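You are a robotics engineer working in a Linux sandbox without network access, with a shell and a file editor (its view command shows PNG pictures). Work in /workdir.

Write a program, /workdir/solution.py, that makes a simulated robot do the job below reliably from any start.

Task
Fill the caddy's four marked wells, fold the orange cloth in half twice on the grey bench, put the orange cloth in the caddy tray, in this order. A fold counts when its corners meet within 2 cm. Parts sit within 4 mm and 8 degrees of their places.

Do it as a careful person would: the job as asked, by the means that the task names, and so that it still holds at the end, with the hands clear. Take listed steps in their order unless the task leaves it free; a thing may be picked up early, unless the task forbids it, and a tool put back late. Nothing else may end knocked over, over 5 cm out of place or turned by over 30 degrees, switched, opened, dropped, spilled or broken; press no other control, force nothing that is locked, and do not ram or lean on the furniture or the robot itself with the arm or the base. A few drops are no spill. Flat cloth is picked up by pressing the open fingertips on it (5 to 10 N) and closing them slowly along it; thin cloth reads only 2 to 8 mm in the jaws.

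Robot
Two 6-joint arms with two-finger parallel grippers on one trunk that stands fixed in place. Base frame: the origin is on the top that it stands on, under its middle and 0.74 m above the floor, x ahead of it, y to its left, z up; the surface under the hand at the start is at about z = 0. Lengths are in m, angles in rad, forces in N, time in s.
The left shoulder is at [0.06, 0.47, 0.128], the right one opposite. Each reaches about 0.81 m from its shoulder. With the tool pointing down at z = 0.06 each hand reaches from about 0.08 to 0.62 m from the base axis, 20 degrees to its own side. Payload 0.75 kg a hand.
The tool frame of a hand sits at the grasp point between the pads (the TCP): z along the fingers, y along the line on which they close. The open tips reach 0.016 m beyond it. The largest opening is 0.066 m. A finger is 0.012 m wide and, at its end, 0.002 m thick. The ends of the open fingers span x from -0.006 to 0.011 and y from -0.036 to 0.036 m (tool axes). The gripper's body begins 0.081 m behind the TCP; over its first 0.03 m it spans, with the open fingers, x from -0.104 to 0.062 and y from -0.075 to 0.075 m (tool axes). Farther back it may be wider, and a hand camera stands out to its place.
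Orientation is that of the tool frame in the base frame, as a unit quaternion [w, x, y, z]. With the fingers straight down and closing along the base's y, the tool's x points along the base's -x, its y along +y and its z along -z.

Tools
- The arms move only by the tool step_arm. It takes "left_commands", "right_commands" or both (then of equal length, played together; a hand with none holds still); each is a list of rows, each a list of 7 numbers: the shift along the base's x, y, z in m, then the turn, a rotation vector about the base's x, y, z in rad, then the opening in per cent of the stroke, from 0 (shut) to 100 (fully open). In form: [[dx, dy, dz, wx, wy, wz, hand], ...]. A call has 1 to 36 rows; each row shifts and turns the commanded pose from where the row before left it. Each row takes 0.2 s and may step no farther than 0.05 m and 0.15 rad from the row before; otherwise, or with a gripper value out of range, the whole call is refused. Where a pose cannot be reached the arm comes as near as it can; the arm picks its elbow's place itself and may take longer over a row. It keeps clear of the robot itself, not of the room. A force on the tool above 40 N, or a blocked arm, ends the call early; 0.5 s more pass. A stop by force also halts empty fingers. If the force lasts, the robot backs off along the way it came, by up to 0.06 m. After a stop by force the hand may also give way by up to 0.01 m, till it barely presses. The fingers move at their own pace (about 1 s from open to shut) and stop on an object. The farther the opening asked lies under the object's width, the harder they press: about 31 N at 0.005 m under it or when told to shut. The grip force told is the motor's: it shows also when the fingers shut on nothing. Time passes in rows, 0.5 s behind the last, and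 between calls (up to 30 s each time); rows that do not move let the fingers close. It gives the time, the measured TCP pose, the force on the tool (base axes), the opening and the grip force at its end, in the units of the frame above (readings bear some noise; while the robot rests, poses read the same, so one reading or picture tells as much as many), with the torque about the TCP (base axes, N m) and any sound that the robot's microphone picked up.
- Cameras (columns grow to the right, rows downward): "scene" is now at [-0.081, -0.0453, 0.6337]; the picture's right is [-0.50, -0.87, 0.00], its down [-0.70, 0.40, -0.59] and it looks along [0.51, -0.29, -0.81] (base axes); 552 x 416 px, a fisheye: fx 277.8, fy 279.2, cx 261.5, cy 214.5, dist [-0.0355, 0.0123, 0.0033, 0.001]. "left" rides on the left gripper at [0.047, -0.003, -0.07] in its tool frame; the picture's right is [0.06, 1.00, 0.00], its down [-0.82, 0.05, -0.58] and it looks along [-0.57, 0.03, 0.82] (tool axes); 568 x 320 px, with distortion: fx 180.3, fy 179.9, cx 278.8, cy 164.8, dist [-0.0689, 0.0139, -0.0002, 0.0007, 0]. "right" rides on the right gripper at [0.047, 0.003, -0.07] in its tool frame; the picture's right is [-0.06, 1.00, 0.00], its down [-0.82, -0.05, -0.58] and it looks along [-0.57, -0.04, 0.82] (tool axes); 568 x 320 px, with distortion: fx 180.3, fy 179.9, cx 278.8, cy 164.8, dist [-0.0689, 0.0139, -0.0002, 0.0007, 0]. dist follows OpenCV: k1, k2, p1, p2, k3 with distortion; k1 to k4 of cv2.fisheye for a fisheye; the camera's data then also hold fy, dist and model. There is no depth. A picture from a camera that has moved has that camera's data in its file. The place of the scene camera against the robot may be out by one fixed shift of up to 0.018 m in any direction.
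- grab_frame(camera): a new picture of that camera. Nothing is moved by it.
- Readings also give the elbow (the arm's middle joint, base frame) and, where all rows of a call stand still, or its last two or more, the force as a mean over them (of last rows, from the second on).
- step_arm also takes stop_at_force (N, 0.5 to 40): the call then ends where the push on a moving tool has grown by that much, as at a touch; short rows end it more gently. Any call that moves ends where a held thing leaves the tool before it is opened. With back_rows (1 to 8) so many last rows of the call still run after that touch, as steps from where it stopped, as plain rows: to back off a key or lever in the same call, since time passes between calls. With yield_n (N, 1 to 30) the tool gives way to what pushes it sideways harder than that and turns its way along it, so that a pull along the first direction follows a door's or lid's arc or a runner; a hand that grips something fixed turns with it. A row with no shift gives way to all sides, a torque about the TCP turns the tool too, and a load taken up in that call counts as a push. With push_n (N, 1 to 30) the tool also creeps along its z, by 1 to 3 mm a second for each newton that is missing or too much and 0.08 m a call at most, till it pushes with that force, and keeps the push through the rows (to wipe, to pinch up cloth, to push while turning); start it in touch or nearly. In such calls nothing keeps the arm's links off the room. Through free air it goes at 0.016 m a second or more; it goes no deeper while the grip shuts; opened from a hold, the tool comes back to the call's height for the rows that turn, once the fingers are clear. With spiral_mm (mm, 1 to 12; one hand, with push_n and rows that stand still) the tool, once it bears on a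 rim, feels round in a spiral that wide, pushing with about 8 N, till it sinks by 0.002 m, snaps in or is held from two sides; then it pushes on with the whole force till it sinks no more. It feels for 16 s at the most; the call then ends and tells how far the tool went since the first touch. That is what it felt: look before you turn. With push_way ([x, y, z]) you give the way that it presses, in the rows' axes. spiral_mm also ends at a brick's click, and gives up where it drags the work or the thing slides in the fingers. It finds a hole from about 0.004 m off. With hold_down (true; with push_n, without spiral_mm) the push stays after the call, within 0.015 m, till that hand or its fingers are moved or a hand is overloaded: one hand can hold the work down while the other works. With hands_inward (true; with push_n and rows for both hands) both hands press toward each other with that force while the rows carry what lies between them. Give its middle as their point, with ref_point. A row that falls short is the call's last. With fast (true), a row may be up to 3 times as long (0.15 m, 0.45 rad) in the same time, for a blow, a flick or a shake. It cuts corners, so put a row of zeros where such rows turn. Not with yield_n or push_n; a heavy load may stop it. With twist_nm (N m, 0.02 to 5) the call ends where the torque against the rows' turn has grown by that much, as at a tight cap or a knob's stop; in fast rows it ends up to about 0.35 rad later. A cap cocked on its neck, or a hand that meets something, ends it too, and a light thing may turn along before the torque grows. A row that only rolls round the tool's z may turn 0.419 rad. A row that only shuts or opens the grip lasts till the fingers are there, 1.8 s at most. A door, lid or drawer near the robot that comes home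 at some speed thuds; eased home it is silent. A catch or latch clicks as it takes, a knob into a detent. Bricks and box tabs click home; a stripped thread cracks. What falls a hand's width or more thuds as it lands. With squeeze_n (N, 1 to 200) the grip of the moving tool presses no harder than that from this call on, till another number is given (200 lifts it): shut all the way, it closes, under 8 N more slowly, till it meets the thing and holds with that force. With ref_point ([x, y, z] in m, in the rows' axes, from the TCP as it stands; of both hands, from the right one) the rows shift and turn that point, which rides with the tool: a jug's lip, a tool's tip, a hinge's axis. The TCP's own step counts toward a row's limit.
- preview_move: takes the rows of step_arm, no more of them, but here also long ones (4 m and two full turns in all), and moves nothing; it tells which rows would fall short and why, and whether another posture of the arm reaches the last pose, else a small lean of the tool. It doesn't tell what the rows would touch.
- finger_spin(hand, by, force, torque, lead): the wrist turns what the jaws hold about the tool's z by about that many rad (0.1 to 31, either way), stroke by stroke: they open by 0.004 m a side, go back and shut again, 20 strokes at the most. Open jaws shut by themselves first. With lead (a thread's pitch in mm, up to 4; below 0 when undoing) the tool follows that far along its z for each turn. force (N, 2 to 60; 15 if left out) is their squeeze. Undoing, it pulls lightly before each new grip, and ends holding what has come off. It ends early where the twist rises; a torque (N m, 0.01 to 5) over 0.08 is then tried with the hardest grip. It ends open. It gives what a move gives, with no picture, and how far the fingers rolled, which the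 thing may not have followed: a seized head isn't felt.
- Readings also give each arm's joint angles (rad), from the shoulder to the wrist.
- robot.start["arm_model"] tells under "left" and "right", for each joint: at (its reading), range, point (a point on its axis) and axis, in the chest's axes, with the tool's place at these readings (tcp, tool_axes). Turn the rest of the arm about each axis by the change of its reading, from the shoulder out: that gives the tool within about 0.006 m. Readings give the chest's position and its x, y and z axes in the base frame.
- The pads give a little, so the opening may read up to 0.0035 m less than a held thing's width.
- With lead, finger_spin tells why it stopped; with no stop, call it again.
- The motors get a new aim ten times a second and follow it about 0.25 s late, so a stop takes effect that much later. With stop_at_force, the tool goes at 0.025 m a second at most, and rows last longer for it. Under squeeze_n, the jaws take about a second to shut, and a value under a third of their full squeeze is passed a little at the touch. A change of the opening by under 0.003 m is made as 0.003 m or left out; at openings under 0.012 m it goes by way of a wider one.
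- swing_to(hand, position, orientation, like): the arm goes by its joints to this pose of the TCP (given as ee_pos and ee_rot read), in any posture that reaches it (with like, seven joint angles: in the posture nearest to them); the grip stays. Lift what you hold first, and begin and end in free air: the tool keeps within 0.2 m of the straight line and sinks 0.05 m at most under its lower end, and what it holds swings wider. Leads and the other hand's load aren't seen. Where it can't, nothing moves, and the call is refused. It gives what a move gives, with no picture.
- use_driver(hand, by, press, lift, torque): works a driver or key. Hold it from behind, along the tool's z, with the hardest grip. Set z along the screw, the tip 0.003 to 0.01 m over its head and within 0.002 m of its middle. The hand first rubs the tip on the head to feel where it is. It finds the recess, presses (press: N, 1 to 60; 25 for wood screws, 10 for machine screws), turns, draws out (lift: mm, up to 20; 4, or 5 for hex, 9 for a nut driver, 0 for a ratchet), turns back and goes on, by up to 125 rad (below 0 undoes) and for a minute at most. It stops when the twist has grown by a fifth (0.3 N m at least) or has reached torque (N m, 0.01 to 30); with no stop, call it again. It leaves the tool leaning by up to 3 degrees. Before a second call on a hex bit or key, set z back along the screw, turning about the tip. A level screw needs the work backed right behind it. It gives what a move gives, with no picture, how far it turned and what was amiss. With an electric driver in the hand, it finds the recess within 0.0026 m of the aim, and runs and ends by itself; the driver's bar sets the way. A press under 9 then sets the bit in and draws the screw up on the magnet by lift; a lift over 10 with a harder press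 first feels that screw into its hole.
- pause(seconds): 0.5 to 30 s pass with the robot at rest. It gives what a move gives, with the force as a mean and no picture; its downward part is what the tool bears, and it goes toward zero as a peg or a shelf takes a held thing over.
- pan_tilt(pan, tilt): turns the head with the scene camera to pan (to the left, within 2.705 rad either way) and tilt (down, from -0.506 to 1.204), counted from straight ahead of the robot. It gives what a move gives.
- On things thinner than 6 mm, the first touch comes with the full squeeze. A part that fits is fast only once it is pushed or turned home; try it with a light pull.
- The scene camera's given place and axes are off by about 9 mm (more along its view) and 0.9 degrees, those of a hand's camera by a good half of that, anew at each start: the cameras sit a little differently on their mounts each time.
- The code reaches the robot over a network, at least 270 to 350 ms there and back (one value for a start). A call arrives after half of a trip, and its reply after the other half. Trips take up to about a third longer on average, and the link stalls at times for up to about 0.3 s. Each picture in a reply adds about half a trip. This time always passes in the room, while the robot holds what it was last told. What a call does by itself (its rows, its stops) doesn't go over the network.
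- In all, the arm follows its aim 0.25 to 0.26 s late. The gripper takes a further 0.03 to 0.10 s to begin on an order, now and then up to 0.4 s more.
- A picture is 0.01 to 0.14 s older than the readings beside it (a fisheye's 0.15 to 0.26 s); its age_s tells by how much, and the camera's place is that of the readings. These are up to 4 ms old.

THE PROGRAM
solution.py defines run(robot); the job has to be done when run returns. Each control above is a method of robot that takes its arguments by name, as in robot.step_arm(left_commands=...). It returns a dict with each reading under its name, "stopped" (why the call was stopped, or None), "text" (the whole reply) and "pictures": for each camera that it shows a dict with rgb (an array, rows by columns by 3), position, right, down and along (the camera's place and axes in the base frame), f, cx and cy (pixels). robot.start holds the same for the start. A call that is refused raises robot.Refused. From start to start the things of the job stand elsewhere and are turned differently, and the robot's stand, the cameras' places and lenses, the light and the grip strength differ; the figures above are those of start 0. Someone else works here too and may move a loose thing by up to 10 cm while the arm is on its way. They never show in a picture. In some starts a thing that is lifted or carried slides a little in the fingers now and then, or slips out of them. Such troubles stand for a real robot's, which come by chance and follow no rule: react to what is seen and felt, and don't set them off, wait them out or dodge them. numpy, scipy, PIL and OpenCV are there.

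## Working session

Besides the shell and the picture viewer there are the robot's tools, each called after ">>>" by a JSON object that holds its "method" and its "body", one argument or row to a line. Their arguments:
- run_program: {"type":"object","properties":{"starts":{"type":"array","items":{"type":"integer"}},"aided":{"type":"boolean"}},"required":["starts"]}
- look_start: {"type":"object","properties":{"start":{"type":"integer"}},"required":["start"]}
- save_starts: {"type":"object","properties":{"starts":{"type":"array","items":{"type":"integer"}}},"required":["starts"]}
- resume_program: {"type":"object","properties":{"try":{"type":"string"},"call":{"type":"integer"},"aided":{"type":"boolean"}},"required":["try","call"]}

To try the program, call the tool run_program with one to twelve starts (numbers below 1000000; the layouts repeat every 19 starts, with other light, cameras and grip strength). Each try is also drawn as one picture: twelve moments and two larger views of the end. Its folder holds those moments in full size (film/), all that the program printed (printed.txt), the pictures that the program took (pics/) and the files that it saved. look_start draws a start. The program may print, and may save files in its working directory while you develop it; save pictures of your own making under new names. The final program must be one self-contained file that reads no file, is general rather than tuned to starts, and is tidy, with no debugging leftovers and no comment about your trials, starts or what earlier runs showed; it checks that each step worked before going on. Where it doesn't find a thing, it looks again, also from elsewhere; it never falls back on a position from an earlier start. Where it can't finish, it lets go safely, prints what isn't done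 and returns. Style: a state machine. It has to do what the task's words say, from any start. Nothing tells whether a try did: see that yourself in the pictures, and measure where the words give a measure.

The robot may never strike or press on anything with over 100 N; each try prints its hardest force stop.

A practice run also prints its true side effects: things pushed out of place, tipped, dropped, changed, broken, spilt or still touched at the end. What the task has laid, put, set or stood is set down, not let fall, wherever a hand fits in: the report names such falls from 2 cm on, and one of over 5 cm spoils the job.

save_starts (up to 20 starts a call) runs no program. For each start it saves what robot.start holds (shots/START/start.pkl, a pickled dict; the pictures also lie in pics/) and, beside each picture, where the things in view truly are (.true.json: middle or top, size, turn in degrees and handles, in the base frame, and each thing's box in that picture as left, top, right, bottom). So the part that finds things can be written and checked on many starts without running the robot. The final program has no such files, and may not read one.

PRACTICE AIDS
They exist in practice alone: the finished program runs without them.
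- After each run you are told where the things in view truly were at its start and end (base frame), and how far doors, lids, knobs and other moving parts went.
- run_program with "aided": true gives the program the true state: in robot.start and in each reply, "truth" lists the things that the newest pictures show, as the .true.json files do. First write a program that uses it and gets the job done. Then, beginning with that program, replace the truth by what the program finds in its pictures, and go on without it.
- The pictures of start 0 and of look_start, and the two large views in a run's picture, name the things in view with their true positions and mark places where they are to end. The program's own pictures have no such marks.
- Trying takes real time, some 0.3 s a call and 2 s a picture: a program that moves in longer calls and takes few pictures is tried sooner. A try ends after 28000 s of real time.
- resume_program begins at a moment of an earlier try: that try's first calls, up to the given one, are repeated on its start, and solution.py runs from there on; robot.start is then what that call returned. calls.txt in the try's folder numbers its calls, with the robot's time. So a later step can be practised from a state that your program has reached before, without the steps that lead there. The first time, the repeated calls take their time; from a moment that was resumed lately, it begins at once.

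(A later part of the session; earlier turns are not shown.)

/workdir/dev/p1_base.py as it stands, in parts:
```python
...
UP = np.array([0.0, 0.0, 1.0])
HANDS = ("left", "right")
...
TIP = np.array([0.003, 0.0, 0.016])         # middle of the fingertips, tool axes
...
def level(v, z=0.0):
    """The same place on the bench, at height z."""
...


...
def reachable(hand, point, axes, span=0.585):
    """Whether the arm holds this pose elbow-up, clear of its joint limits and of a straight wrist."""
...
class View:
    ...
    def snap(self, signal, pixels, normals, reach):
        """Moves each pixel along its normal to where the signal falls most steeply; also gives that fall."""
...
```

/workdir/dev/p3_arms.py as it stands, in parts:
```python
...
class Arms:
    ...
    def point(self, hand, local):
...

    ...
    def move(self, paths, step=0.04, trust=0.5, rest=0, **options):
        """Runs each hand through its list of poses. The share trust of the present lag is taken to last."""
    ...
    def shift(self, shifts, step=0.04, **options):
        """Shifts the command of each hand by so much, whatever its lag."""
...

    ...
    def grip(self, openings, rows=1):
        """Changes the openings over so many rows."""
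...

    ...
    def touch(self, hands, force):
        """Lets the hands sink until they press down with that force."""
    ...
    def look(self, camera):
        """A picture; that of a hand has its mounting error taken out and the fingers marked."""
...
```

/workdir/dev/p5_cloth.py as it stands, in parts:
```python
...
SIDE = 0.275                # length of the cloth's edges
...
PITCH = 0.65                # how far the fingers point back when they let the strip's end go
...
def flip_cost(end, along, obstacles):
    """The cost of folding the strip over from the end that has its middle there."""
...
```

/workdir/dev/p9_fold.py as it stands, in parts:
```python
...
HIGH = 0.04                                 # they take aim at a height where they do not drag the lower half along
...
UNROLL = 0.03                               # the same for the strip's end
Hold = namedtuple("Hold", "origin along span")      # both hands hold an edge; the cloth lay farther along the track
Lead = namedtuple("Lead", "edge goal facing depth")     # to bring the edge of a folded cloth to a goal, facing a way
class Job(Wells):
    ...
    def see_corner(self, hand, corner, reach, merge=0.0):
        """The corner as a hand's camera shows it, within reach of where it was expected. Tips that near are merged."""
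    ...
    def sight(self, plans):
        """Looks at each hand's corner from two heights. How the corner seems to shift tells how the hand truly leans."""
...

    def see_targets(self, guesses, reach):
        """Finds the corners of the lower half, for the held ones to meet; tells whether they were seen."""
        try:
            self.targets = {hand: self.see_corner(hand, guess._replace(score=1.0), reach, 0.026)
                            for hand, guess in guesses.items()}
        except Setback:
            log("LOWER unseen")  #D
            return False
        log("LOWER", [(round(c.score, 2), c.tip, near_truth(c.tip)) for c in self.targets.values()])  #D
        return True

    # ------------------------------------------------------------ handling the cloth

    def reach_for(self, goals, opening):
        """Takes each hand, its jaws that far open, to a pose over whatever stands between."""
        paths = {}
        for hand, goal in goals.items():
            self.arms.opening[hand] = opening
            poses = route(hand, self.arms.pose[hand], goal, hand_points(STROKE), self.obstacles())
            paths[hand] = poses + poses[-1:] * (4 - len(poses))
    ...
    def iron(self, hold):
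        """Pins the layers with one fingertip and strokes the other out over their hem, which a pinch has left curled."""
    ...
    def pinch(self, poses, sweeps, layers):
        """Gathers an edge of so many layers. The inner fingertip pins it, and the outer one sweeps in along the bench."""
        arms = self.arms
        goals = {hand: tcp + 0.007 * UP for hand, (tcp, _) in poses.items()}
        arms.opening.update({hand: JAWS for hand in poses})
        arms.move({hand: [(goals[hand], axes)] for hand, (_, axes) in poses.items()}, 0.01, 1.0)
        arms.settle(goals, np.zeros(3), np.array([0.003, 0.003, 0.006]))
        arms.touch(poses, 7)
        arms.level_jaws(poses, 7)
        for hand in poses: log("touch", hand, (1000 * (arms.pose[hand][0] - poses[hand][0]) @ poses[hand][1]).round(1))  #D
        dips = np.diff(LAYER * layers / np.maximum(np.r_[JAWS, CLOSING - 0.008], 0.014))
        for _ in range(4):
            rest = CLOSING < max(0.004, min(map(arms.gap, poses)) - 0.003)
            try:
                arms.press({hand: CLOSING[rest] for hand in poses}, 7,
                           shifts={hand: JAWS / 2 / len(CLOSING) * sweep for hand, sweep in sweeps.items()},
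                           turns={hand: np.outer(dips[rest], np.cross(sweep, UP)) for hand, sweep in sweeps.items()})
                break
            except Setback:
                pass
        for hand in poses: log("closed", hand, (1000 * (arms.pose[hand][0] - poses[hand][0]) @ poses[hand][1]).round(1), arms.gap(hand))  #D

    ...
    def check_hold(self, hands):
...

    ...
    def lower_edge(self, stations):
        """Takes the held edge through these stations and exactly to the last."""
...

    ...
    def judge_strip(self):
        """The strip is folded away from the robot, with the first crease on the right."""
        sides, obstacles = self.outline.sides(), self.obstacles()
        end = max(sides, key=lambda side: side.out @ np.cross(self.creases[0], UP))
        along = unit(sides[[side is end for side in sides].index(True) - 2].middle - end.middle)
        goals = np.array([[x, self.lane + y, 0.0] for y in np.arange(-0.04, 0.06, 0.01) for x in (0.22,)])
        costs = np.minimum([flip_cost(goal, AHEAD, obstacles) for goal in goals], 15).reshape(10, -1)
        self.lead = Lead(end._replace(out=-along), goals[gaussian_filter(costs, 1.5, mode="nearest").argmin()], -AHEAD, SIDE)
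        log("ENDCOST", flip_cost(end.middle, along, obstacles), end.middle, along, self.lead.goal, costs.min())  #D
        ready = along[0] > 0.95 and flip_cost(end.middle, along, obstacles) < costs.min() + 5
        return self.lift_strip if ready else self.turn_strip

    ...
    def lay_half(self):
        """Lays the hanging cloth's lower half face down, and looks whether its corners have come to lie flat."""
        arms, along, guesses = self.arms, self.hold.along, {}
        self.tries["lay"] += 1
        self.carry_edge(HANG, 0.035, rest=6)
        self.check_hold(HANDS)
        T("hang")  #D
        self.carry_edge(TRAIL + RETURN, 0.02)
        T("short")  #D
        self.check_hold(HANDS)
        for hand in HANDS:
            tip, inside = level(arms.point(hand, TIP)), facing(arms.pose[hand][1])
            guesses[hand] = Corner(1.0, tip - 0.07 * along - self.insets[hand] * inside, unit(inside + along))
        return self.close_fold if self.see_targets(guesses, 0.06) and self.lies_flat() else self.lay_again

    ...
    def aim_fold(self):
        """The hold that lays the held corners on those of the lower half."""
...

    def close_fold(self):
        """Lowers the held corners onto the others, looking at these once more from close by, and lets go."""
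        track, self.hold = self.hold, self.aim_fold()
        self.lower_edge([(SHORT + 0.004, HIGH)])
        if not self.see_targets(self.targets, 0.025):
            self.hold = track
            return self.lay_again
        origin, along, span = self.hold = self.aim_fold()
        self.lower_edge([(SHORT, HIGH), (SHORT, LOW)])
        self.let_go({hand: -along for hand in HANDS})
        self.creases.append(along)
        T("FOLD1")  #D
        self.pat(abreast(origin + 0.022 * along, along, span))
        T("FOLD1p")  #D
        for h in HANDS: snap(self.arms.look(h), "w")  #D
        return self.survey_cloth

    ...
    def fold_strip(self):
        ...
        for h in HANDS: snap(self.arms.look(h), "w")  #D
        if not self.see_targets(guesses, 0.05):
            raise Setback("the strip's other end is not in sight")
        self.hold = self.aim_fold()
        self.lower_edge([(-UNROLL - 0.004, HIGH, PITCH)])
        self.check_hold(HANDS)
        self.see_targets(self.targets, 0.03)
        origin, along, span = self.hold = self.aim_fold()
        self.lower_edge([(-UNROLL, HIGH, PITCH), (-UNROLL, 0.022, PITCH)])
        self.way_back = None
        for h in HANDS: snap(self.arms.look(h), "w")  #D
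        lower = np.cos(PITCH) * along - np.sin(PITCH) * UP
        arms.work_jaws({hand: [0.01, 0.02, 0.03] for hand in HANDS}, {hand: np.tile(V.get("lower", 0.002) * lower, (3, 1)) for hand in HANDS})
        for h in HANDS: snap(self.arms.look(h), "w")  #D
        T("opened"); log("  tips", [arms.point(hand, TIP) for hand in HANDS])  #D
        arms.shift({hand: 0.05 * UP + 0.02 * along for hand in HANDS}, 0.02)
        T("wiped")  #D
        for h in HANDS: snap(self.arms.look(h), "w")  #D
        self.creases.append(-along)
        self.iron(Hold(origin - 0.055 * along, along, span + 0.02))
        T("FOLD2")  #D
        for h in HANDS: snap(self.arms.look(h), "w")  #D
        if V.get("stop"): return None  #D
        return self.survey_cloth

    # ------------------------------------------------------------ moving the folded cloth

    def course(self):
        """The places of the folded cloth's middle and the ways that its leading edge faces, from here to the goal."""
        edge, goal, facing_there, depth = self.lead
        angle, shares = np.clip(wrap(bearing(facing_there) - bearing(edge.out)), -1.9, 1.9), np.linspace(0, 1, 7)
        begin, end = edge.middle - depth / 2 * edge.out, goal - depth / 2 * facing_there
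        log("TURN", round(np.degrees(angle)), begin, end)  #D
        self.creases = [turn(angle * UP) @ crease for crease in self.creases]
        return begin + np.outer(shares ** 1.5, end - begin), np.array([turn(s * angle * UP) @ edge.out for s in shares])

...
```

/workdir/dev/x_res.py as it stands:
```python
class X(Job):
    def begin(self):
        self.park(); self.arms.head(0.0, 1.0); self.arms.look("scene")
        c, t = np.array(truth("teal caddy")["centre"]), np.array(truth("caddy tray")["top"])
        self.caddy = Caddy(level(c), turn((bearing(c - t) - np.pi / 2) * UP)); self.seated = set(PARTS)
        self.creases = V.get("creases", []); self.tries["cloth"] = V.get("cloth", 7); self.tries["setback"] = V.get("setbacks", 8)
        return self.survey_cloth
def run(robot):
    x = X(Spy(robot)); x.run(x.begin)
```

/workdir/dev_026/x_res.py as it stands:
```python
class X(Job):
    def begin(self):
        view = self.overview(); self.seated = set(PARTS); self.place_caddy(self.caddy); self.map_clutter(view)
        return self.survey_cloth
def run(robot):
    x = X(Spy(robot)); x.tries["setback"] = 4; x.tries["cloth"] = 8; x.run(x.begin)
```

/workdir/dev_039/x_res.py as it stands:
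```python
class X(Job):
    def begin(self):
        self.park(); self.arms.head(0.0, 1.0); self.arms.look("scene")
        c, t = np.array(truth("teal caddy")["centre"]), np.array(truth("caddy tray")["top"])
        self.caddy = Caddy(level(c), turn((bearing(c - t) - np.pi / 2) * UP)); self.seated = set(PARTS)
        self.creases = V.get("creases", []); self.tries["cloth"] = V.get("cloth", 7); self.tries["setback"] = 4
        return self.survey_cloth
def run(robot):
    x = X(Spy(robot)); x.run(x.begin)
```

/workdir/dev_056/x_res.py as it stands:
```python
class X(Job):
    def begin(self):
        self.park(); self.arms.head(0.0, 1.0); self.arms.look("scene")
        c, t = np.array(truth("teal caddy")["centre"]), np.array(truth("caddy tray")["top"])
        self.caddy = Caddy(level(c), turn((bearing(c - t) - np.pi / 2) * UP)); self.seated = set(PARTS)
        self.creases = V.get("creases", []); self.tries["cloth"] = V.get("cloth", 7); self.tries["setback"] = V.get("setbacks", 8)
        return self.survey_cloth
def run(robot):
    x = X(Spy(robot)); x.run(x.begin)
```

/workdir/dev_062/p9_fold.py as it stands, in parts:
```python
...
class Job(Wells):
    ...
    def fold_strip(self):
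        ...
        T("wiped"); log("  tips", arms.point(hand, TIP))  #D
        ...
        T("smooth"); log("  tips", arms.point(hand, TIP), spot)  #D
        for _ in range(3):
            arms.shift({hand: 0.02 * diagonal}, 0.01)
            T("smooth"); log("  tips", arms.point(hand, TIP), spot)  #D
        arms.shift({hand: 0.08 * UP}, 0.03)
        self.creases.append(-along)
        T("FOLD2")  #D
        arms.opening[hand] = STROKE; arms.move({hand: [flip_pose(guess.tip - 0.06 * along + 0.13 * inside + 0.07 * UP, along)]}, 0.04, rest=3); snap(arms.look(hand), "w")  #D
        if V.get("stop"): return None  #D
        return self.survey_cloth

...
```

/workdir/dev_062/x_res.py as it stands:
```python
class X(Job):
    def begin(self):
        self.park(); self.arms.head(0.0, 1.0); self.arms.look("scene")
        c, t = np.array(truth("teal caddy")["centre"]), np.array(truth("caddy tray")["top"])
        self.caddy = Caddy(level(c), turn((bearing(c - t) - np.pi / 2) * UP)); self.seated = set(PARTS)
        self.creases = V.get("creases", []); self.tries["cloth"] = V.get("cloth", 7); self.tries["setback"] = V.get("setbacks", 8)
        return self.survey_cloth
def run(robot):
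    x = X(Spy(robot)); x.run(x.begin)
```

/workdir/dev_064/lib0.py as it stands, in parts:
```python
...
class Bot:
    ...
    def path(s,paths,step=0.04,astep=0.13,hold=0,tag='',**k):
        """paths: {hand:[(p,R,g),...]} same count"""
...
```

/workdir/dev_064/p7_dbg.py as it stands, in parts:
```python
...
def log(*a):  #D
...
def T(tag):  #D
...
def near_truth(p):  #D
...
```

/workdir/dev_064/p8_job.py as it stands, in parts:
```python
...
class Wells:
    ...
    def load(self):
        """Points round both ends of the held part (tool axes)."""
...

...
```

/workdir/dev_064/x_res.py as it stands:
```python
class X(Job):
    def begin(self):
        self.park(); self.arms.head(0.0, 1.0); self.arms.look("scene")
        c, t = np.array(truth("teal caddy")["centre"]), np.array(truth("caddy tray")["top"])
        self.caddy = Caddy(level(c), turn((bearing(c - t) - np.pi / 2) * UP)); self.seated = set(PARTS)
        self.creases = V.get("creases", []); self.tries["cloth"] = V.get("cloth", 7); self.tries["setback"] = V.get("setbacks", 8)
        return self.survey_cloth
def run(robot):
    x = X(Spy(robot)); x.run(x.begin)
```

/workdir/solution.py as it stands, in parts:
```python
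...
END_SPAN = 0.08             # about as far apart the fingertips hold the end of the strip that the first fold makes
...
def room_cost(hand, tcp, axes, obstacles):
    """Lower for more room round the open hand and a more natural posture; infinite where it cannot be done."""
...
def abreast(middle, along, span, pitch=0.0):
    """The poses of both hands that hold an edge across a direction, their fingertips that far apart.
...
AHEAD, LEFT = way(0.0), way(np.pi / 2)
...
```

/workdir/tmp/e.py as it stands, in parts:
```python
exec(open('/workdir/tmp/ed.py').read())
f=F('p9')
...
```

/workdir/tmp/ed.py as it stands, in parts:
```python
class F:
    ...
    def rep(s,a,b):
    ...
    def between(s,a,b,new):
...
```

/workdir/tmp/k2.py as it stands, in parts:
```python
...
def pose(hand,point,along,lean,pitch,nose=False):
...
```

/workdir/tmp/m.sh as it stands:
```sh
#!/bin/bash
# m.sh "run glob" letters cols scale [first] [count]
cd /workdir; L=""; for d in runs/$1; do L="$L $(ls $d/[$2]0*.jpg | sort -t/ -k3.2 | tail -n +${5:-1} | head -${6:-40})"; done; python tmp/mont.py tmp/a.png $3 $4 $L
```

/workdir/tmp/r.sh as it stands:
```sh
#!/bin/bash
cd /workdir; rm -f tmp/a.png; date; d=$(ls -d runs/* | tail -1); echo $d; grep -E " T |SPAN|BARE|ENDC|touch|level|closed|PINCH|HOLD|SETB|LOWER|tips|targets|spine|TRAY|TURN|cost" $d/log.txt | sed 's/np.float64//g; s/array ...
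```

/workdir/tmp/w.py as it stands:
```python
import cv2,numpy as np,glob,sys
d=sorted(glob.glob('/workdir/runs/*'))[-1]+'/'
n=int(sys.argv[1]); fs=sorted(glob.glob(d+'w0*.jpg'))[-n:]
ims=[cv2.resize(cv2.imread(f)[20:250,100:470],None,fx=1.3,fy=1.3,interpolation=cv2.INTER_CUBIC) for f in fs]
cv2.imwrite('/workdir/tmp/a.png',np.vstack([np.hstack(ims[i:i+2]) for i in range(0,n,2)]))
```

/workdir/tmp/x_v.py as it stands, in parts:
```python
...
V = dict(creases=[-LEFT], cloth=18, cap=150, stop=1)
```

View /workdir/tmp/a.png

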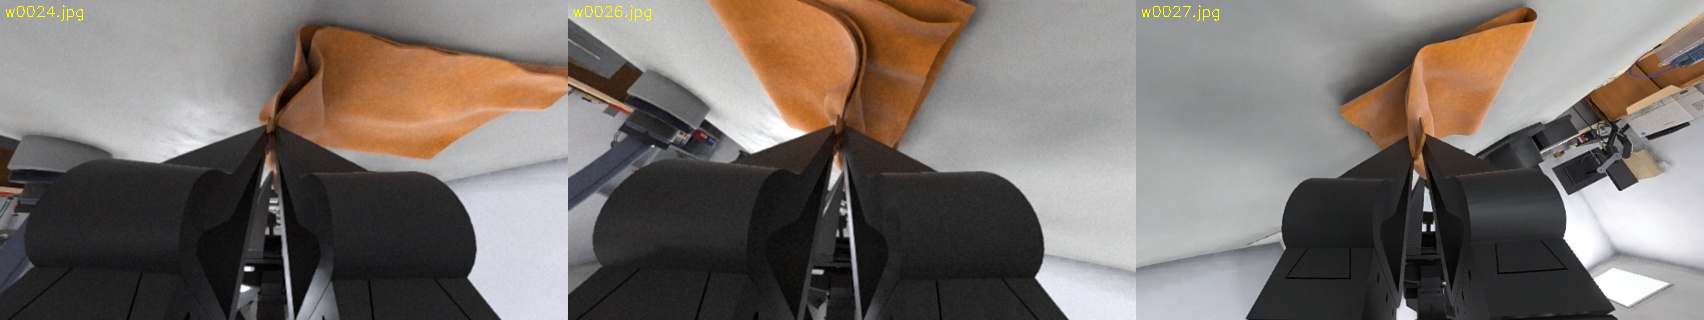

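```bash
cd /workdir; for r in 070 072 073; do echo $r; grep -E "corner |closed|STOP|grip|move" runs/${r}_start7/log.txt | awk -F'[# ]' '$2>=12' | sed 's/np.float64//g; s/array//g' | awk '/corner/{print} /closed/{c=1} c&&n<9{print;n++}' | cut -c1-170; done
```

```text
070
#12 corner left 0.81 0.93 [0.2502 0.2075 0.    ] off [-8.  8.  0.] vis 1.7 used 1.7 true (1, ([ 1, -2,  1]))
#13 corner right 0.72 0.81 [0.2504 0.0817 0.    ] off [-12.   9.   0.] vis -0.0 used -0.0 true (1, ([  1, 123,   1]))
#29 closed left [-3.5 24.3  2.6] 0.0027
#29 closed right [ -5.1 -19.7   3.6] 0.0065
#30    move left [0.2989 0.1898 0.0453] lag [-3.7  3.4 -3.8] [ 0.4  0.6 -0.9] F [-1.3, -4.2, -6.8] 0.0023 32.9
#30    move right [0.2943 0.1046 0.0447] lag [  1.3  -4.9 -12.1] [-0.2  0.5  1. ] F [-2.5, -1.6, -1.7] 0.0038 33.0
#31    move left [0.312  0.1907 0.0595] lag [1.9 3.2 3.3] [-0.3 -0.5  0.1] F [-6.8, 1.6, 0.2] 0.0023 32.7
#31    move right [0.3151 0.1052 0.0595] lag [ 5.6 -4.7 -1. ] [-0.1 -0.4 -0.2] F [-7.4, -10.7, 0.9] 0.0038 33.3
#33    move left [0.3284 0.1913 0.0536] lag [-0.1  1.   0.7] [0.3 0.1 0.2] F [-6.7, 3.3, 2.3] 0.0023 33.7
#33    move right [0.3315 0.1058 0.0536] lag [ 1.8 -4.8  1.9] [-0.2 -0.1 -0.5] F [-9.2, -11.7, 1.6] 0.0036 33.0
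#38    move left [0.3436 0.1916 0.0515] lag [ 0.5  1.5 -1.7] [ 0.1 -0.6  0.4] F [-8.3, 1.8, 1.6] 0.0023 33.2
072
#12 corner left 0.82 0.96 [0.25   0.2075 0.    ] off [-8.  8.  0.] vis 1.8 used 1.8 true (1, ([ 1, -2,  1]))
#13 corner right 0.76 0.84 [0.2504 0.0819 0.    ] off [-12.  10.   0.] vis -0.2 used -0.2 true (1, ([  1, 123,   1]))
#21 closed left [-3.  23.5  2.4] 0.0078
#21 closed right [ -7.8 -20.6   6.1] 0.0076
#22    move left [0.2978 0.1903 0.0452] lag [-0.7  6.3 -4.6] [ 0.6  0.4 -0.1] F [-0.5, -1.9, -5.3] 0.0027 32.9
#22    move right [0.295  0.1084 0.0444] lag [  1.1  -6.5 -15.1] [-0.4  0.2  0.2] F [-1.0, -0.6, -3.6] 0.0038 32.8
#23    move left [0.3119 0.1911 0.0595] lag [2.8 2.7 3.5] [-0.4 -0.6  0. ] F [-6.7, 2.0, 0.4] 0.0027 32.7
#23    move right [0.3149 0.109  0.0595] lag [ 6.4 -5.3  0.6] [ 0.  -0.6 -0.3] F [-7.9, -10.2, 0.0] 0.0038 32.8
#25    move left [0.3284 0.1917 0.0536] lag [-2.9  1.4  2. ] [-0.1 -0.1  0.1] F [-5.5, 1.8, 2.1] 0.0025 33.2
#25    move right [0.3314 0.1096 0.0536] lag [ 1.5 -2.3  0.1] [-0.1 -0.  -0.4] F [-9.1, -12.3, 1.0] 0.0036 33.4
#30    move left [0.338  0.2048 0.0515] lag [ 1.5  1.1 -0.4] [ 0.5 -1.   0.2] F [-8.4, 2.1, 1.0] 0.0025 32.9
073
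#12 corner left 0.9 0.92 [0.2498 0.2076 0.    ] off [-9.  8.  0.] vis 2.5 used 2.5 true (1, ([ 1, -3,  1]))
#13 corner right 0.71 0.78 [0.2505 0.0815 0.    ] off [-12.   9.   0.] vis 0.0 used 0.0 true (1, ([  0, 124,   1]))
#21 closed left [-3.1 24.9  2.8] 0.0029
#21 closed right [ -7.2 -20.1   5.3] 0.0057
#22    move left [0.2986 0.1901 0.0453] lag [-3.5  4.2 -5.3] [ 0.3  0.7 -0.2] F [-0.1, -3.2, -6.3] 0.0029 33.1
#22    move right [0.2948 0.1071 0.0446] lag [  0.4  -4.8 -13.6] [0.1 0.1 0.7] F [-1.6, -0.3, -3.9] 0.0053 3.9
#23    move left [0.3121 0.1909 0.0595] lag [1.6 3.4 2.8] [-0.4 -0.9  0.1] F [-6.4, 3.2, 0.5] 0.0029 33.4
#23    move right [0.3151 0.1078 0.0595] lag [ 6.3 -4.7  1.2] [ 0.2 -0.4 -0.4] F [-7.0, -9.6, 1.7] 0.0053 4.1
#25    move left [0.3284 0.1915 0.0536] lag [-2.6  2.5  1.7] [ 0.1 -0.1 -0. ] F [-6.5, 3.0, 2.7] 0.0027 33.2
#25    move right [0.3314 0.1083 0.0536] lag [ 2.5 -2.   0.4] [-0.1 -0.2 -0.5] F [-9.7, -12.4, 0.6] 0.0036 32.6
#29    move left [0.1336 0.1845 0.0295] lag [ 3.8 -1.5  4.5] [-0.9 -0.8 -0.1] F [1.7, -0.8, 1.2] 0.0029 33.0
```

```bash
cd /workdir; grep -n "def reachable" -A32 dev/p1_base.py; grep -n "POLE" dev/p1_base.py; python - <<'E'
import sys; sys.path.insert(0,'/workdir')
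from solution import *
for y in (0.05,0.09,0.125,0.16):
    print(y,[ (x,[round(room_cost(h,*p,np.zeros((0,4))),1) for h,p in abreast(np.array([x,y,0]),AHEAD,END_SPAN).items()]) for x in (0.1,0.12,0.14,0.16,0.18,0.2)].__repr__().replace('np.float64',''))
    for x in (0.3,0.34,0.38,0.42,0.46):
        ps=abreast(np.array([x,y,0.02]),AHEAD,0.07,0.65)
        print('   ',x,[(round(np.arcsin(p[1][2,1]),2),bool(reachable(h,*p))) for h,p in ps.items()].__repr__().replace('np.float64',''))
E
```

```text
75:def reachable(hand, point, axes, span=0.585):
76-    """Whether the arm holds this pose elbow-up, clear of its joint limits and of a straight wrist."""
77-    wrist = point - WRIST_TO_TCP * axes[:, 2] - SHOULDER[hand]
78-    reach = np.linalg.norm(wrist)
79-    past_pole = np.clip(-SHOULDER[hand][:2] @ wrist[:2] / (wrist[:2] @ wrist[:2]), 0, 1) * wrist + SHOULDER[hand]
80-    if not 0.17 < reach < span or np.linalg.norm(past_pole[:2]) < 0.11:
81-        return False
82-    slope = np.arctan2(np.hypot(wrist[0], wrist[1]), wrist[2])
83-    fore = slope + np.arccos((FOREARM ** 2 + reach ** 2 - UPPER_ARM ** 2) / (2 * FOREARM * reach))
84-    m = (turn(bearing(wrist) * UP) @ turn([0, fore, 0])).T @ axes
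85-    roll, pitch, spin = np.arctan2(m[1, 2], m[0, 2]), lean_of(-m), np.arctan2(m[2, 1], -m[2, 0])
86-    return abs(bearing(wrist)) < 2.2 and abs(roll) < 1.5 and 0.25 < pitch < 2.1 and abs(spin) < 2.85
87-
88-
89-def within_reach(hand, point, axes, span=0.592):
90-    """The pose, with the fingers leant outward as far as the arm needs to get to the point."""
91-    out = point - SHOULDER[hand]
92-    for _ in range(30):
93-        if np.linalg.norm(out - WRIST_TO_TCP * axes[:, 2]) > span:
94-            axes = turn(0.04 * np.cross(axes[:, 2], unit(out))) @ axes
95-    return point, axes
96-
97-
98-# ---------------------------------------------------------------- pictures
99-
100-# hue range in degrees, least saturation, range of brightness (the bench has 1)
101-COLOURS = {
102-    "teal": (178, 201, 0.25, 0.0, 1.2),
103-    "blue": (203, 222, 0.30, 0.3, 1.6),
104-    "green": (115, 155, 0.30, 0.25, 1.4),
105-    "red": (-10, 13, 0.35, 0.3, 1.5),
106-    "brown": (12, 40, 0.22, 0.15, 0.66),
107-    "orange": (16, 38, 0.30, 0.15, 2.0),
21:POLE = np.array([[0.0, 0.0, 0.045, TALL]])  # the head's pole as an obstacle: x, y, radius, top
0.05 [(0.1, [inf, inf]), (0.12, [inf, inf]), (0.14, [inf, inf]), (0.16, [inf, inf]), (0.18, [(0.0), (0.0)]), (0.2, [(0.0), (0.0)])]
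    0.3 [((-0.65), True), ((0.65), True)]
    0.34 [((-0.65), True), ((0.65), True)]
    0.38 [((-0.65), True), ((0.65), True)]
    0.42 [((-0.65), True), ((0.6), True)]
    0.46 [((-0.65), True), ((0.35), True)]
0.09 [(0.1, [inf, inf]), (0.12, [inf, inf]), (0.14, [inf, (0.0)]), (0.16, [inf, (0.0)]), (0.18, [(0.0), (0.0)]), (0.2, [(0.0), (0.0)])]
    0.3 [((-0.65), True), ((0.65), True)]
    0.34 [((-0.65), True), ((0.65), True)]
    0.38 [((-0.65), True), ((0.65), True)]
    0.42 [((-0.65), True), ((0.4), True)]
    0.46 [((-0.65), True), ((0.15), True)]
0.125 [(0.1, [inf, inf]), (0.12, [inf, inf]), (0.14, [inf, (0.0)]), (0.16, [inf, (0.0)]), (0.18, [inf, (0.0)]), (0.2, [(0.1), (0.0)])]
    0.3 [((-0.65), True), ((0.65), True)]
    0.34 [((-0.65), True), ((0.65), True)]
    0.38 [((-0.65), True), ((0.4), True)]
    0.42 [((-0.65), True), ((0.15), True)]
    0.46 [((-0.65), True), ((0.0), False)]
0.16 [(0.1, [inf, inf]), (0.12, [inf, inf]), (0.14, [inf, (0.0)]), (0.16, [inf, (0.0)]), (0.18, [(0.1), (0.0)]), (0.2, [(0.1), (0.0)])]
    0.3 [((-0.65), True), ((0.65), True)]
    0.34 [((-0.65), True), ((0.4), True)]
    0.38 [((-0.65), True), ((0.15), True)]
    0.42 [((-0.65), True), ((0.0), False)]
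    0.46 [((-0.65), True), ((0.0), False)]
```

```bash
cd /workdir; python - <<'E'
import pickle
f=open('runs/073_start7/data.pkl','rb')
while True:
    try: d=pickle.load(f)
    except EOFError: break
    if d['n'] in (21,22,23,25):
        print(d['n'],{k:(v if 'comm' not in k else [round(r[6],1) for r in v]) for k,v in d['k'].items()}); print('  ',d['r']['t'],d['r']['text'][:330].replace('\n',' | '))
E
grep -h "closed" runs/06[4-9]*/log.txt runs/07*/log.txt | awk '{print $NF}' | sort -n | uniq -c | awk '{printf "%s:%s ",$2,$1}'
```

```text
21 {'left_commands': [79.5, 68.2, 56.8, 45.5, 34.1, 22.7, 11.4, 0.0, 0.0], 'right_commands': [79.5, 68.2, 56.8, 45.5, 34.1, 22.7, 11.4, 0.0, 0.0], 'push_n': 7, 'push_way': [0, 0, -1]}
   510.2 t: 510.2 | left_ee_pos: [0.2786, 0.1894, 0.0183] | left_ee_rot: [0.275, 0.673, 0.664, -0.175] | left_wrist_force: [-7.8, 2.4, 10.9] | left_ft_torque: [0.1, -0.14, 0.25] | left_finger_gap: 0.0029 | left_finger_force: 33.0 | left_joint angles: [0.695, 0.072, 0.0, 2.468, 1.445, 0.393, -2.215] | left_elbow: [0.1222, 0.418, 0.423] | right_ee_pos: [0.2
22 {'left_commands': [0.0, 0.0, 0.0], 'right_commands': [0.0, 0.0, 0.0]}
   511.7 t: 511.7 | left_ee_pos: [0.2951, 0.1943, 0.04] | left_ee_rot: [0.258, 0.674, 0.67, -0.174] | left_wrist_force: [-0.1, -3.2, -6.3] | left_ft_torque: [-0.02, -0.19, 0.25] | left_finger_gap: 0.0029 | left_finger_force: 33.1 | left_joint angles: [0.644, 0.028, 0.0, 2.391, 1.093, 0.464, -1.874] | left_elbow: [0.114, 0.4289, 0.426] | right_ee_pos: [0.2
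23 {'left_commands': [0.0, 0.0], 'right_commands': [0.0, 0.0]}
   512.9 t: 512.9 | left_ee_pos: [0.3137, 0.1943, 0.0623] | left_ee_rot: [0.241, 0.657, 0.679, -0.222] | left_wrist_force: [-6.4, 3.2, 0.5] | left_ft_torque: [-0.03, -0.22, 0.24] | left_finger_gap: 0.0029 | left_finger_force: 33.4 | left_joint angles: [0.553, 0.042, 0.0, 2.286, 0.997, 0.648, -1.758] | left_elbow: [0.121, 0.432, 0.4249] | right_ee_pos: [0.
25 {'left_commands': [0.0, 0.0, 0.0, 0.0, 0.0, 0.0, 0.0, 0.0, 0.0, 0.0, 0.0, 0.0, 0.0, 0.0, 0.0, 0.0, 0.0, 0.0, 0.0, 0.0, 0.0, 0.0], 'right_commands': [0.0, 0.0, 0.0, 0.0, 0.0, 0.0, 0.0, 0.0, 0.0, 0.0, 0.0, 0.0, 0.0, 0.0, 0.0, 0.0, 0.0, 0.0, 0.0, 0.0, 0.0, 0.0]}
   518.7 t: 518.7 | left_ee_pos: [0.3258, 0.194, 0.0553] | left_ee_rot: [0.115, 0.607, 0.71, -0.339] | left_wrist_force: [-6.5, 3.0, 2.7] | left_ft_torque: [0.04, 0.12, -0.25] | left_finger_gap: 0.0027 | left_finger_force: 33.2 | left_joint angles: [0.45, 0.236, 0.0, 2.072, 0.908, 1.005, -1.543] | left_elbow: [0.1751, 0.4139, 0.4061] | right_ee_pos: [0.33
0.0:1 0.0017:1 0.0019:8 0.002:3 0.0021:2 0.0022:6 0.0024:3 0.0025:1 0.0026:1 0.0027:7 0.0028:2 0.0029:2 0.003:1 0.0031:1 0.0032:3 0.0034:2 0.0035:1 0.0036:2 0.0038:1 0.0043:1 0.0047:1 0.0048:1 0.0049:2 0.005:2 0.0051:1 0.0053:2 0.0054:1 0.0055:2 0.0056:1 0.0057:1 0.0061:1 0.0062:1 0.0063:1 0.0065:1 0.0066:2 0.0067:5 0.0069:2 0.007:2 0.0072:1 0.0074:2 0.0076:2 0.0078:2 0.008:3 0.0083:1 0.0084:1 0.0085:2 0.0088:1 0.009:3 
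```

```bash
cd /workdir; cat > tmp/e1.py <<'E'
exec(open('/workdir/tmp/ed.py').read())
f=F('p9')
f.between('''    def see_targets(''','''    # ------------------------------------------------------------ handling the cloth''','''    def see_targets(self, guesses, reach):
        """Finds the corners of the lower half, for the held ones to meet; tells how many of them were in sight."""
        seen = {}
        for hand, guess in guesses.items():
            with suppress(Setback):
                seen[hand] = self.see_corner(hand, guess._replace(score=1.0), reach, 0.026)
        off = sum(seen[hand].tip - guesses[hand].tip for hand in seen)
        self.targets = {hand: seen.get(hand, guess._replace(tip=guess.tip + off)) for hand, guess in guesses.items()}
        log("LOWER", len(seen), [(round(c.score, 2), c.tip, near_truth(c.tip)) for c in self.targets.values()])  #D
        return len(seen)

''')
f.rep('self.see_targets(guesses, 0.06) and','self.see_targets(guesses, 0.06) == 2 and')
f.rep('if not self.see_targets(self.targets, 0.025):','if self.see_targets(self.targets, 0.025) < 2:')
f.between('''        self.hold = self.aim_fold()
        self.lower_edge([(-UNROLL - 0.004''','''        self.lower_edge([(-UNROLL, HIGH''','''        for _ in range(3):
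            aimed = self.hold = self.aim_fold()
            self.lower_edge([(-UNROLL - 0.004, HIGH, PITCH)])
            self.check_hold(HANDS)
            self.see_targets(self.targets, 0.035)
            origin, along, span = self.hold = self.aim_fold()
            if np.linalg.norm(origin - aimed.origin) < 0.008:
                break
''')
f.rep('''        for hand in poses: log("closed"''','''        arms.grip({hand: 0.0 for hand in poses}, 2)
        for hand in poses: log("closed"''')
f.between('''        goals = np.array([[x, self.lane''','''        log("ENDCOST"''','''        goals = np.array([[0.21, self.lane + y, 0.0] for y in np.arange(-0.04, 0.06, 0.01)])
        costs = np.minimum([flip_cost(goal, AHEAD, obstacles) for goal in goals], 15)
        self.lead = Lead(end._replace(out=-along), goals[gaussian_filter1d(costs, 1.5, mode="nearest").argmin()], -AHEAD, SIDE)
''')
E
python tmp/e1.py; head -20 dev/p1_base.py; grep -n "gaussian_filter\b" dev/p*.py
```

```text
"""Fill the caddy's wells, fold the cloth twice and lay it in the caddy's tray."""
from collections import Counter, namedtuple
from itertools import combinations, permutations, product

import cv2
import numpy as np
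from scipy.ndimage import gaussian_filter, gaussian_filter1d, maximum_filter1d
from scipy.spatial.transform import Rotation

# ---------------------------------------------------------------- geometry

UP = np.array([0.0, 0.0, 1.0])
HANDS = ("left", "right")
SHOULDER = {"left": np.array([0.06, 0.47, 0.128]), "right": np.array([0.06, -0.47, 0.128])}
UPPER_ARM, FOREARM, WRIST_TO_TCP = 0.3059, 0.3, 0.2
ROCK = 0.09                                 # how far a hand is rocked to find how level its jaws are
SLACK = np.array([0.015, 0.045, 0.03, 0.012, 0.018, 0.016])     # more than friction lets each joint trail by
STROKE = 0.066
TIP = np.array([0.003, 0.0, 0.016])         # middle of the fingertips, tool axes
WALL_X, TALL = 0.72, 0.5
dev/p1_base.py:7:from scipy.ndimage import gaussian_filter, gaussian_filter1d, maximum_filter1d
```

```bash
cd /workdir; sed -i 's/import gaussian_filter, gaussian_filter1d/import gaussian_filter1d/; s/^from itertools import/from contextlib import suppress\nfrom itertools import/' dev/p1_base.py; tmp/rel.sh "dict(creases=[-LEFT], cloth=18, cap=150, stop=1)" x_res.py
```

```text
2148 solution.py
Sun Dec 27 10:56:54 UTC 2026
```

>>> {"method": "resume_program", "body": {
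  "try": "031_start7",
  "call": 251,
  "aided": true
}}

```text
start 7: the program ran to its end; ended at 556 s after 61 calls; force stops 0; side effects: none; picture: runs/074_start7/film.png
truly, at the start (base frame, m): teal caddy middle [0.529, -0.148, 0.014], turned 85.0 degrees; small spray bottle middle [0.457, 0.096, 0.05], turned 63.0 degrees; lens brush middle [0.273, -0.11, 0.048], turned 42.0 degrees; swab tube middle [0.235, -0.026, 0.04], turned -132.0 degrees; air duster can middle [0.123, -0.139, 0.05], turned 26.0 degrees; orange cloth middle [0.307, 0.12, 0.019], its own corners [[0.244, 0.206, 0.03], [0.286, 0.12, 0.001], [0.255, 0.084, 0.006], [0.375, 0.183, 0.001]], 26% lying open; grey bench top [0.341, -0.025, 0.0], turned -90.0 degrees; caddy tray top [0.557, -0.151, 0.004], turned 85.0 degrees; white panel meter middle [0.326, -0.36, 0.021], turned -90.0 degrees; black panel meter middle [0.246, -0.36, 0.021], turned -90.0 degrees; grey panel meter middle [0.406, -0.36, 0.021], turned -90.0 degrees; yellow patch lead middle [0.326, 0.434, 0.003]; purple patch lead middle [0.238, 0.434, 0.003]; black pointer knob middle [0.298, -0.438, 0.01], turned -90.0 degrees; red mushroom head middle [0.364, -0.438, 0.013], turned -90.0 degrees; blue pointer knob middle [0.237, -0.438, 0.01], turned -90.0 degrees
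truly, at the end (base frame, m): teal caddy middle [0.528, -0.149, 0.014], turned 84.0 degrees; small spray bottle middle [0.423, -0.214, 0.054], turned 43.0 degrees; lens brush middle [0.428, -0.163, 0.052], turned 48.0 degrees; swab tube middle [0.433, -0.117, 0.044], turned -123.0 degrees; air duster can middle [0.437, -0.067, 0.054], turned 7.0 degrees; orange cloth middle [0.308, 0.142, 0.005], its own corners [[0.388, 0.206, 0.006], [0.361, 0.205, 0.015], [0.365, 0.207, 0.001], [0.359, 0.212, 0.004]], 28% lying open; grey bench top [0.341, -0.025, 0.0], turned -90.0 degrees; yellow patch lead middle [0.326, 0.434, 0.003]; purple patch lead middle [0.238, 0.434, 0.003]; yellow network plug middle [0.347, 0.569, 0.007], turned 0.0 degrees; yellow network plug middle [0.305, 0.569, 0.007], turned 0.0 degrees; purple network plug middle [0.259, 0.569, 0.007], turned 0.0 degrees; purple network plug middle [0.217, 0.569, 0.007], turned 0.0 degrees
Not done: the cloth is not in the tray
```

```bash
cd /workdir; tmp/r.sh | sed -n '1,2p;9,10p;17,$p'; python tmp/w.py 10
```

```text
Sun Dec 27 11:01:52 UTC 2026
runs/074_start7
#22 closed left [-3.4 24.1  2.8] 0.0059
#22 closed right [ -8.3 -20.4   6.4] 0.0069
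#24 HOLD right 0.0036 32.7 (1, ([-6, 84, -4]))
#25 BARE 0.0 0.2222222222222222
#26 T over 0.24 0.058 [323 201  48] [320 195  37] [369 208   5] [364 207  10] meet [7, 12, 52, 56, 59, 63]
#30 LOWER 2 [((0.92), ([0.366 , 0.2103, 0.    ]), (2, ([ 3, -2,  5]))), ((0.55), ([0.376 , 0.0859, 0.    ]), (3, ([-12, 121,  10])))]
#34 T down 0.24 0.061 [336 198  47] [331 191  38] [369 208   5] [364 207  10] meet [7, 12, 46, 47, 53, 54]
#34   tips [([0.3352, 0.1812, 0.0402]), ([0.3396, 0.1169, 0.0447])] [0.0023, 0.0034]
#34 HOLD left 0.0023 33.3 (1, ([-4, 10, -2]))
#34 HOLD right 0.0034 33.3 (1, ([-9, 74, -7]))
#36 LOWER 2 [((0.81), ([0.3645, 0.2113, 0.    ]), (2, ([ 5, -3,  5]))), ((0.91), ([0.3725, 0.084 , 0.    ]), (1, ([-41, 107,  38])))]
#40 T down 0.24 0.037 [339 198  27] [334 192  19] [369 208   4] [364 209   8] meet [6, 11, 33, 36, 39, 41]
#40   tips [([0.3374, 0.1818, 0.0206]), ([0.3395, 0.116 , 0.0217])] [0.0023, 0.0034]
#45 T opened 0.24 0.044 [360 198  44] [347 193  33] [369 208   3] [364 211   9] meet [8, 17, 34, 37, 40, 43]
#45   tips [([0.3402, 0.182 , 0.0199]), ([0.3409, 0.1189, 0.021 ])]
#46 T wiped 0.27 0.028 [391 207  11] [359 200  20] [370 208   2] [364 212   5] meet [7, 19, 22, 22, 28, 33]
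#53 T pressed 0.27 0.027 [391 207  11] [359 199  20] [370 208   2] [364 212   6] meet [8, 19, 22, 22, 27, 34]
#53   tips [([0.3153, 0.188 , 0.0063]), ([0.3198, 0.1055, 0.0048])]
#56 T ironed 0.27 0.017 [390 207   6] [361 206  16] [365 209   1] [359 213   5] meet [8, 13, 15, 25, 30, 31]
#56   tips [([0.3418, 0.1891, 0.0082]), ([0.3463, 0.1101, 0.0069])]
#59 T FOLD2 0.28 0.019 [388 206   6] [361 205  15] [365 207   1] [359 212   4] meet [8, 13, 14, 23, 28, 29]
#61 T LAST 0.28 0.019 [388 206   6] [361 205  15] [365 207   1] [359 212   4] meet [8, 13, 14, 23, 28, 29]
```

View /workdir/tmp/a.png

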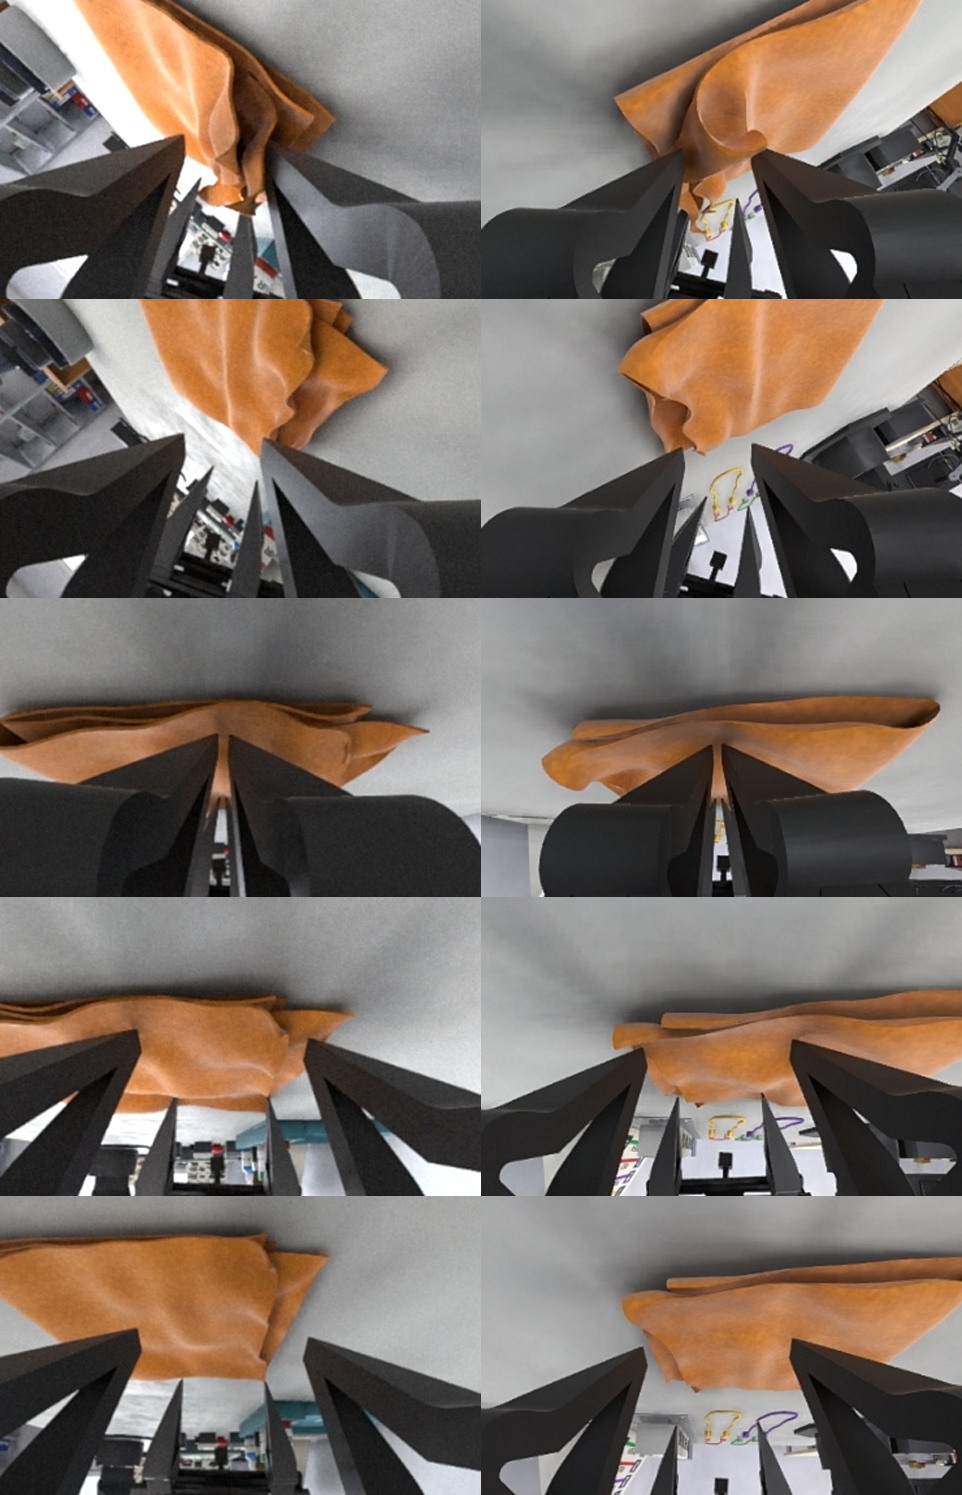

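```bash
cd /workdir; cat > tmp/e1.py <<'E'
exec(open('/workdir/tmp/ed.py').read())
f=F('p9')
f.rep('''        self.iron(Hold(origin - 0.055 * along, along, span + 0.02))
''','''        self.iron(Hold(origin - 0.055 * along, along, span + 0.02))
        T("iron")  #D
        for end in V.get("ends", ()):  #D
            poses = [abreast(origin + distance * along, along, span + 0.03, 0.3) for distance in (0.045, end, end + 0.012)]  #D
            arms.opening.update({hand: 0.004 for hand in HANDS})  #D
            arms.move({hand: [(poses[0][hand][0] + z * UP, poses[0][hand][1]) for z in (0.05, 0.05, 0.05)] for hand in HANDS}, 0.02, 1.0)  #D
            arms.move({hand: [(poses[0][hand][0] + 0.009 * UP, poses[0][hand][1])] for hand in HANDS}, 0.02, 1.0)  #D
            arms.touch(HANDS, 3)  #D
            arms.move({hand: [(level(poses[1][hand][0], arms.aim[hand][0][2]), poses[1][hand][1])] for hand in HANDS}, 0.005, 0.0, push_n=3, push_way=[0, 0, -1])  #D
            T("tuck"); log("  tips", [arms.point(hand, TIP) for hand in HANDS]); snap(arms.look("left"), "w")  #D
            arms.aim.update({hand: arms.pose[hand] for hand in HANDS})  #D
            arms.shift({hand: 0.02 * along + 0.005 * UP for hand in HANDS}, 0.01)  #D
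            T("off"); snap(arms.look("left"), "w")  #D
            arms.shift({hand: 0.04 * UP for hand in HANDS}, 0.03)  #D
        arms.move({hand: [pose] for hand, pose in abreast(origin - 0.06 * along + 0.05 * UP, along, span + 0.03).items()}, 0.02)  #D
''')
E
python tmp/e1.py; tmp/rel.sh "dict(creases=[-LEFT], cloth=18, cap=150, stop=1, ends=(0.006,-0.004))" x_res.py
```

```text
2162 solution.py
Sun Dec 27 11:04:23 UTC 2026
```

>>> {"method": "resume_program", "body": {
  "try": "031_start7",
  "call": 251,
  "aided": true
}}

```text
start 7: the program ran to its end; ended at 584 s after 80 calls; force stops 0; side effects: none; picture: runs/075_start7/film.png
truly, at the start (base frame, m): teal caddy middle [0.529, -0.148, 0.014], turned 85.0 degrees; small spray bottle middle [0.457, 0.096, 0.05], turned 63.0 degrees; lens brush middle [0.273, -0.11, 0.048], turned 42.0 degrees; swab tube middle [0.235, -0.026, 0.04], turned -132.0 degrees; air duster can middle [0.123, -0.139, 0.05], turned 26.0 degrees; orange cloth middle [0.307, 0.12, 0.019], its own corners [[0.244, 0.206, 0.03], [0.286, 0.12, 0.001], [0.255, 0.084, 0.006], [0.375, 0.183, 0.001]], 26% lying open; grey bench top [0.341, -0.025, 0.0], turned -90.0 degrees; caddy tray top [0.557, -0.151, 0.004], turned 85.0 degrees; white panel meter middle [0.326, -0.36, 0.021], turned -90.0 degrees; black panel meter middle [0.246, -0.36, 0.021], turned -90.0 degrees; grey panel meter middle [0.406, -0.36, 0.021], turned -90.0 degrees; yellow patch lead middle [0.326, 0.434, 0.003]; purple patch lead middle [0.238, 0.434, 0.003]; black pointer knob middle [0.298, -0.438, 0.01], turned -90.0 degrees; red mushroom head middle [0.364, -0.438, 0.013], turned -90.0 degrees; blue pointer knob middle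 [0.237, -0.438, 0.01], turned -90.0 degrees
truly, at the end (base frame, m): teal caddy middle [0.528, -0.149, 0.014], turned 84.0 degrees; orange cloth middle [0.306, 0.138, 0.005], its own corners [[0.381, 0.199, 0.009], [0.359, 0.203, 0.015], [0.365, 0.201, 0.002], [0.36, 0.206, 0.004]], 27% lying open; grey bench top [0.341, -0.025, 0.0], turned -90.0 degrees; caddy tray top [0.556, -0.151, 0.004], turned 84.0 degrees; yellow patch lead middle [0.326, 0.434, 0.003]; purple patch lead middle [0.238, 0.434, 0.003]; yellow network plug middle [0.305, 0.569, 0.007], turned 0.0 degrees; purple network plug middle [0.259, 0.569, 0.007], turned 0.0 degrees; yellow network plug middle [0.347, 0.569, 0.007], turned 0.0 degrees; purple network plug middle [0.217, 0.569, 0.007], turned 0.0 degrees
Not done: the cloth is not in the tray
```

```bash
cd /workdir; tmp/r.sh | sed -n '1,2p;17,$p' | grep -v HOLD; python tmp/w.py 6
```

```text
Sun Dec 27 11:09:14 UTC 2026
runs/075_start7
#25 BARE 0.0 0.2222222222222222
#26 T over 0.24 0.059 [323 206  52] [319 197  39] [370 201   5] [365 201  10] meet [7, 16, 54, 59, 61, 66]
#30 LOWER 2 [((0.77), ([0.367 , 0.2041, 0.    ]), (2, ([ 3, -3,  5]))), ((0.76), ([0.3701, 0.0786, 0.    ]), (2, ([  0, 122,   5])))]
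#33 T down 0.24 0.055 [339 198  49] [332 189  38] [370 201   5] [365 200  10] meet [7, 15, 44, 46, 51, 53]
#33   tips [([0.3351, 0.1767, 0.039 ]), ([0.3362, 0.1095, 0.0383])] [0.0023, 0.0038]
#35 LOWER 2 [((0.84), ([0.366 , 0.2044, 0.    ]), (2, ([ 4, -3,  5]))), ((0.82), ([0.3663, 0.0782, 0.    ]), (1, ([-34, 111,  38])))]
#37 T down 0.24 0.037 [339 200  31] [332 191  21] [370 201   5] [365 203   9] meet [6, 15, 34, 37, 40, 42]
#37   tips [([0.3345, 0.1786, 0.0215]), ([0.3363, 0.1099, 0.0201])] [0.0023, 0.0038]
#42 T opened 0.24 0.043 [358 194  43] [342 191  32] [371 202   3] [365 204   9] meet [8, 19, 35, 36, 42, 42]
#42   tips [([0.3396, 0.1757, 0.0177]), ([0.3396, 0.1111, 0.017 ])]
#43 T wiped 0.26 0.028 [387 201  16] [357 197  24] [371 202   3] [365 205   7] meet [7, 20, 20, 24, 25, 31]
#50 T pressed 0.26 0.028 [386 201  15] [356 197  22] [371 200   5] [365 205   9] meet [8, 17, 18, 22, 22, 31]
#50   tips [([0.3171, 0.1868, 0.0058]), ([0.3156, 0.1031, 0.0051])]
#53 T ironed 0.26 0.017 [384 204   7] [359 203  17] [366 202   1] [359 207   5] meet [9, 12, 17, 19, 25, 26]
#53   tips [([0.3436, 0.1853, 0.0083]), ([0.3432, 0.1048, 0.007 ])]
#56 T iron 0.27 0.018 [385 202   6] [359 203  15] [365 201   1] [360 207   4] meet [8, 11, 15, 20, 25, 27]
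#62 T tuck 0.27 0.018 [381 203   6] [359 202  16] [365 201   2] [360 206   5] meet [7, 11, 15, 16, 21, 24]
#62   tips [([0.3861, 0.1985, 0.0016]), ([0.3946, 0.0895, 0.0023])]
#64 T off 0.27 0.018 [384 202   6] [359 203  15] [365 201   1] [360 207   4] meet [8, 11, 15, 19, 24, 26]
#73 T tuck 0.27 0.022 [373 203   7] [357 201  22] [365 201   2] [360 206   6] meet [8, 9, 13, 17, 21, 22]
#73   tips [([0.3778, 0.1999, 0.0016]), ([0.3874, 0.0884, 0.0023])]
#75 T off 0.27 0.02 [377 200   7] [358 202  20] [365 201   3] [360 206   6] meet [7, 12, 14, 18, 18, 23]
#78 T FOLD2 0.27 0.022 [381 199   9] [359 203  15] [365 201   2] [360 206   4] meet [7, 11, 14, 17, 22, 23]
#80 T LAST 0.27 0.022 [381 199   9] [359 203  15] [365 201   2] [360 206   4] meet [7, 11, 14, 17, 22, 23]
```

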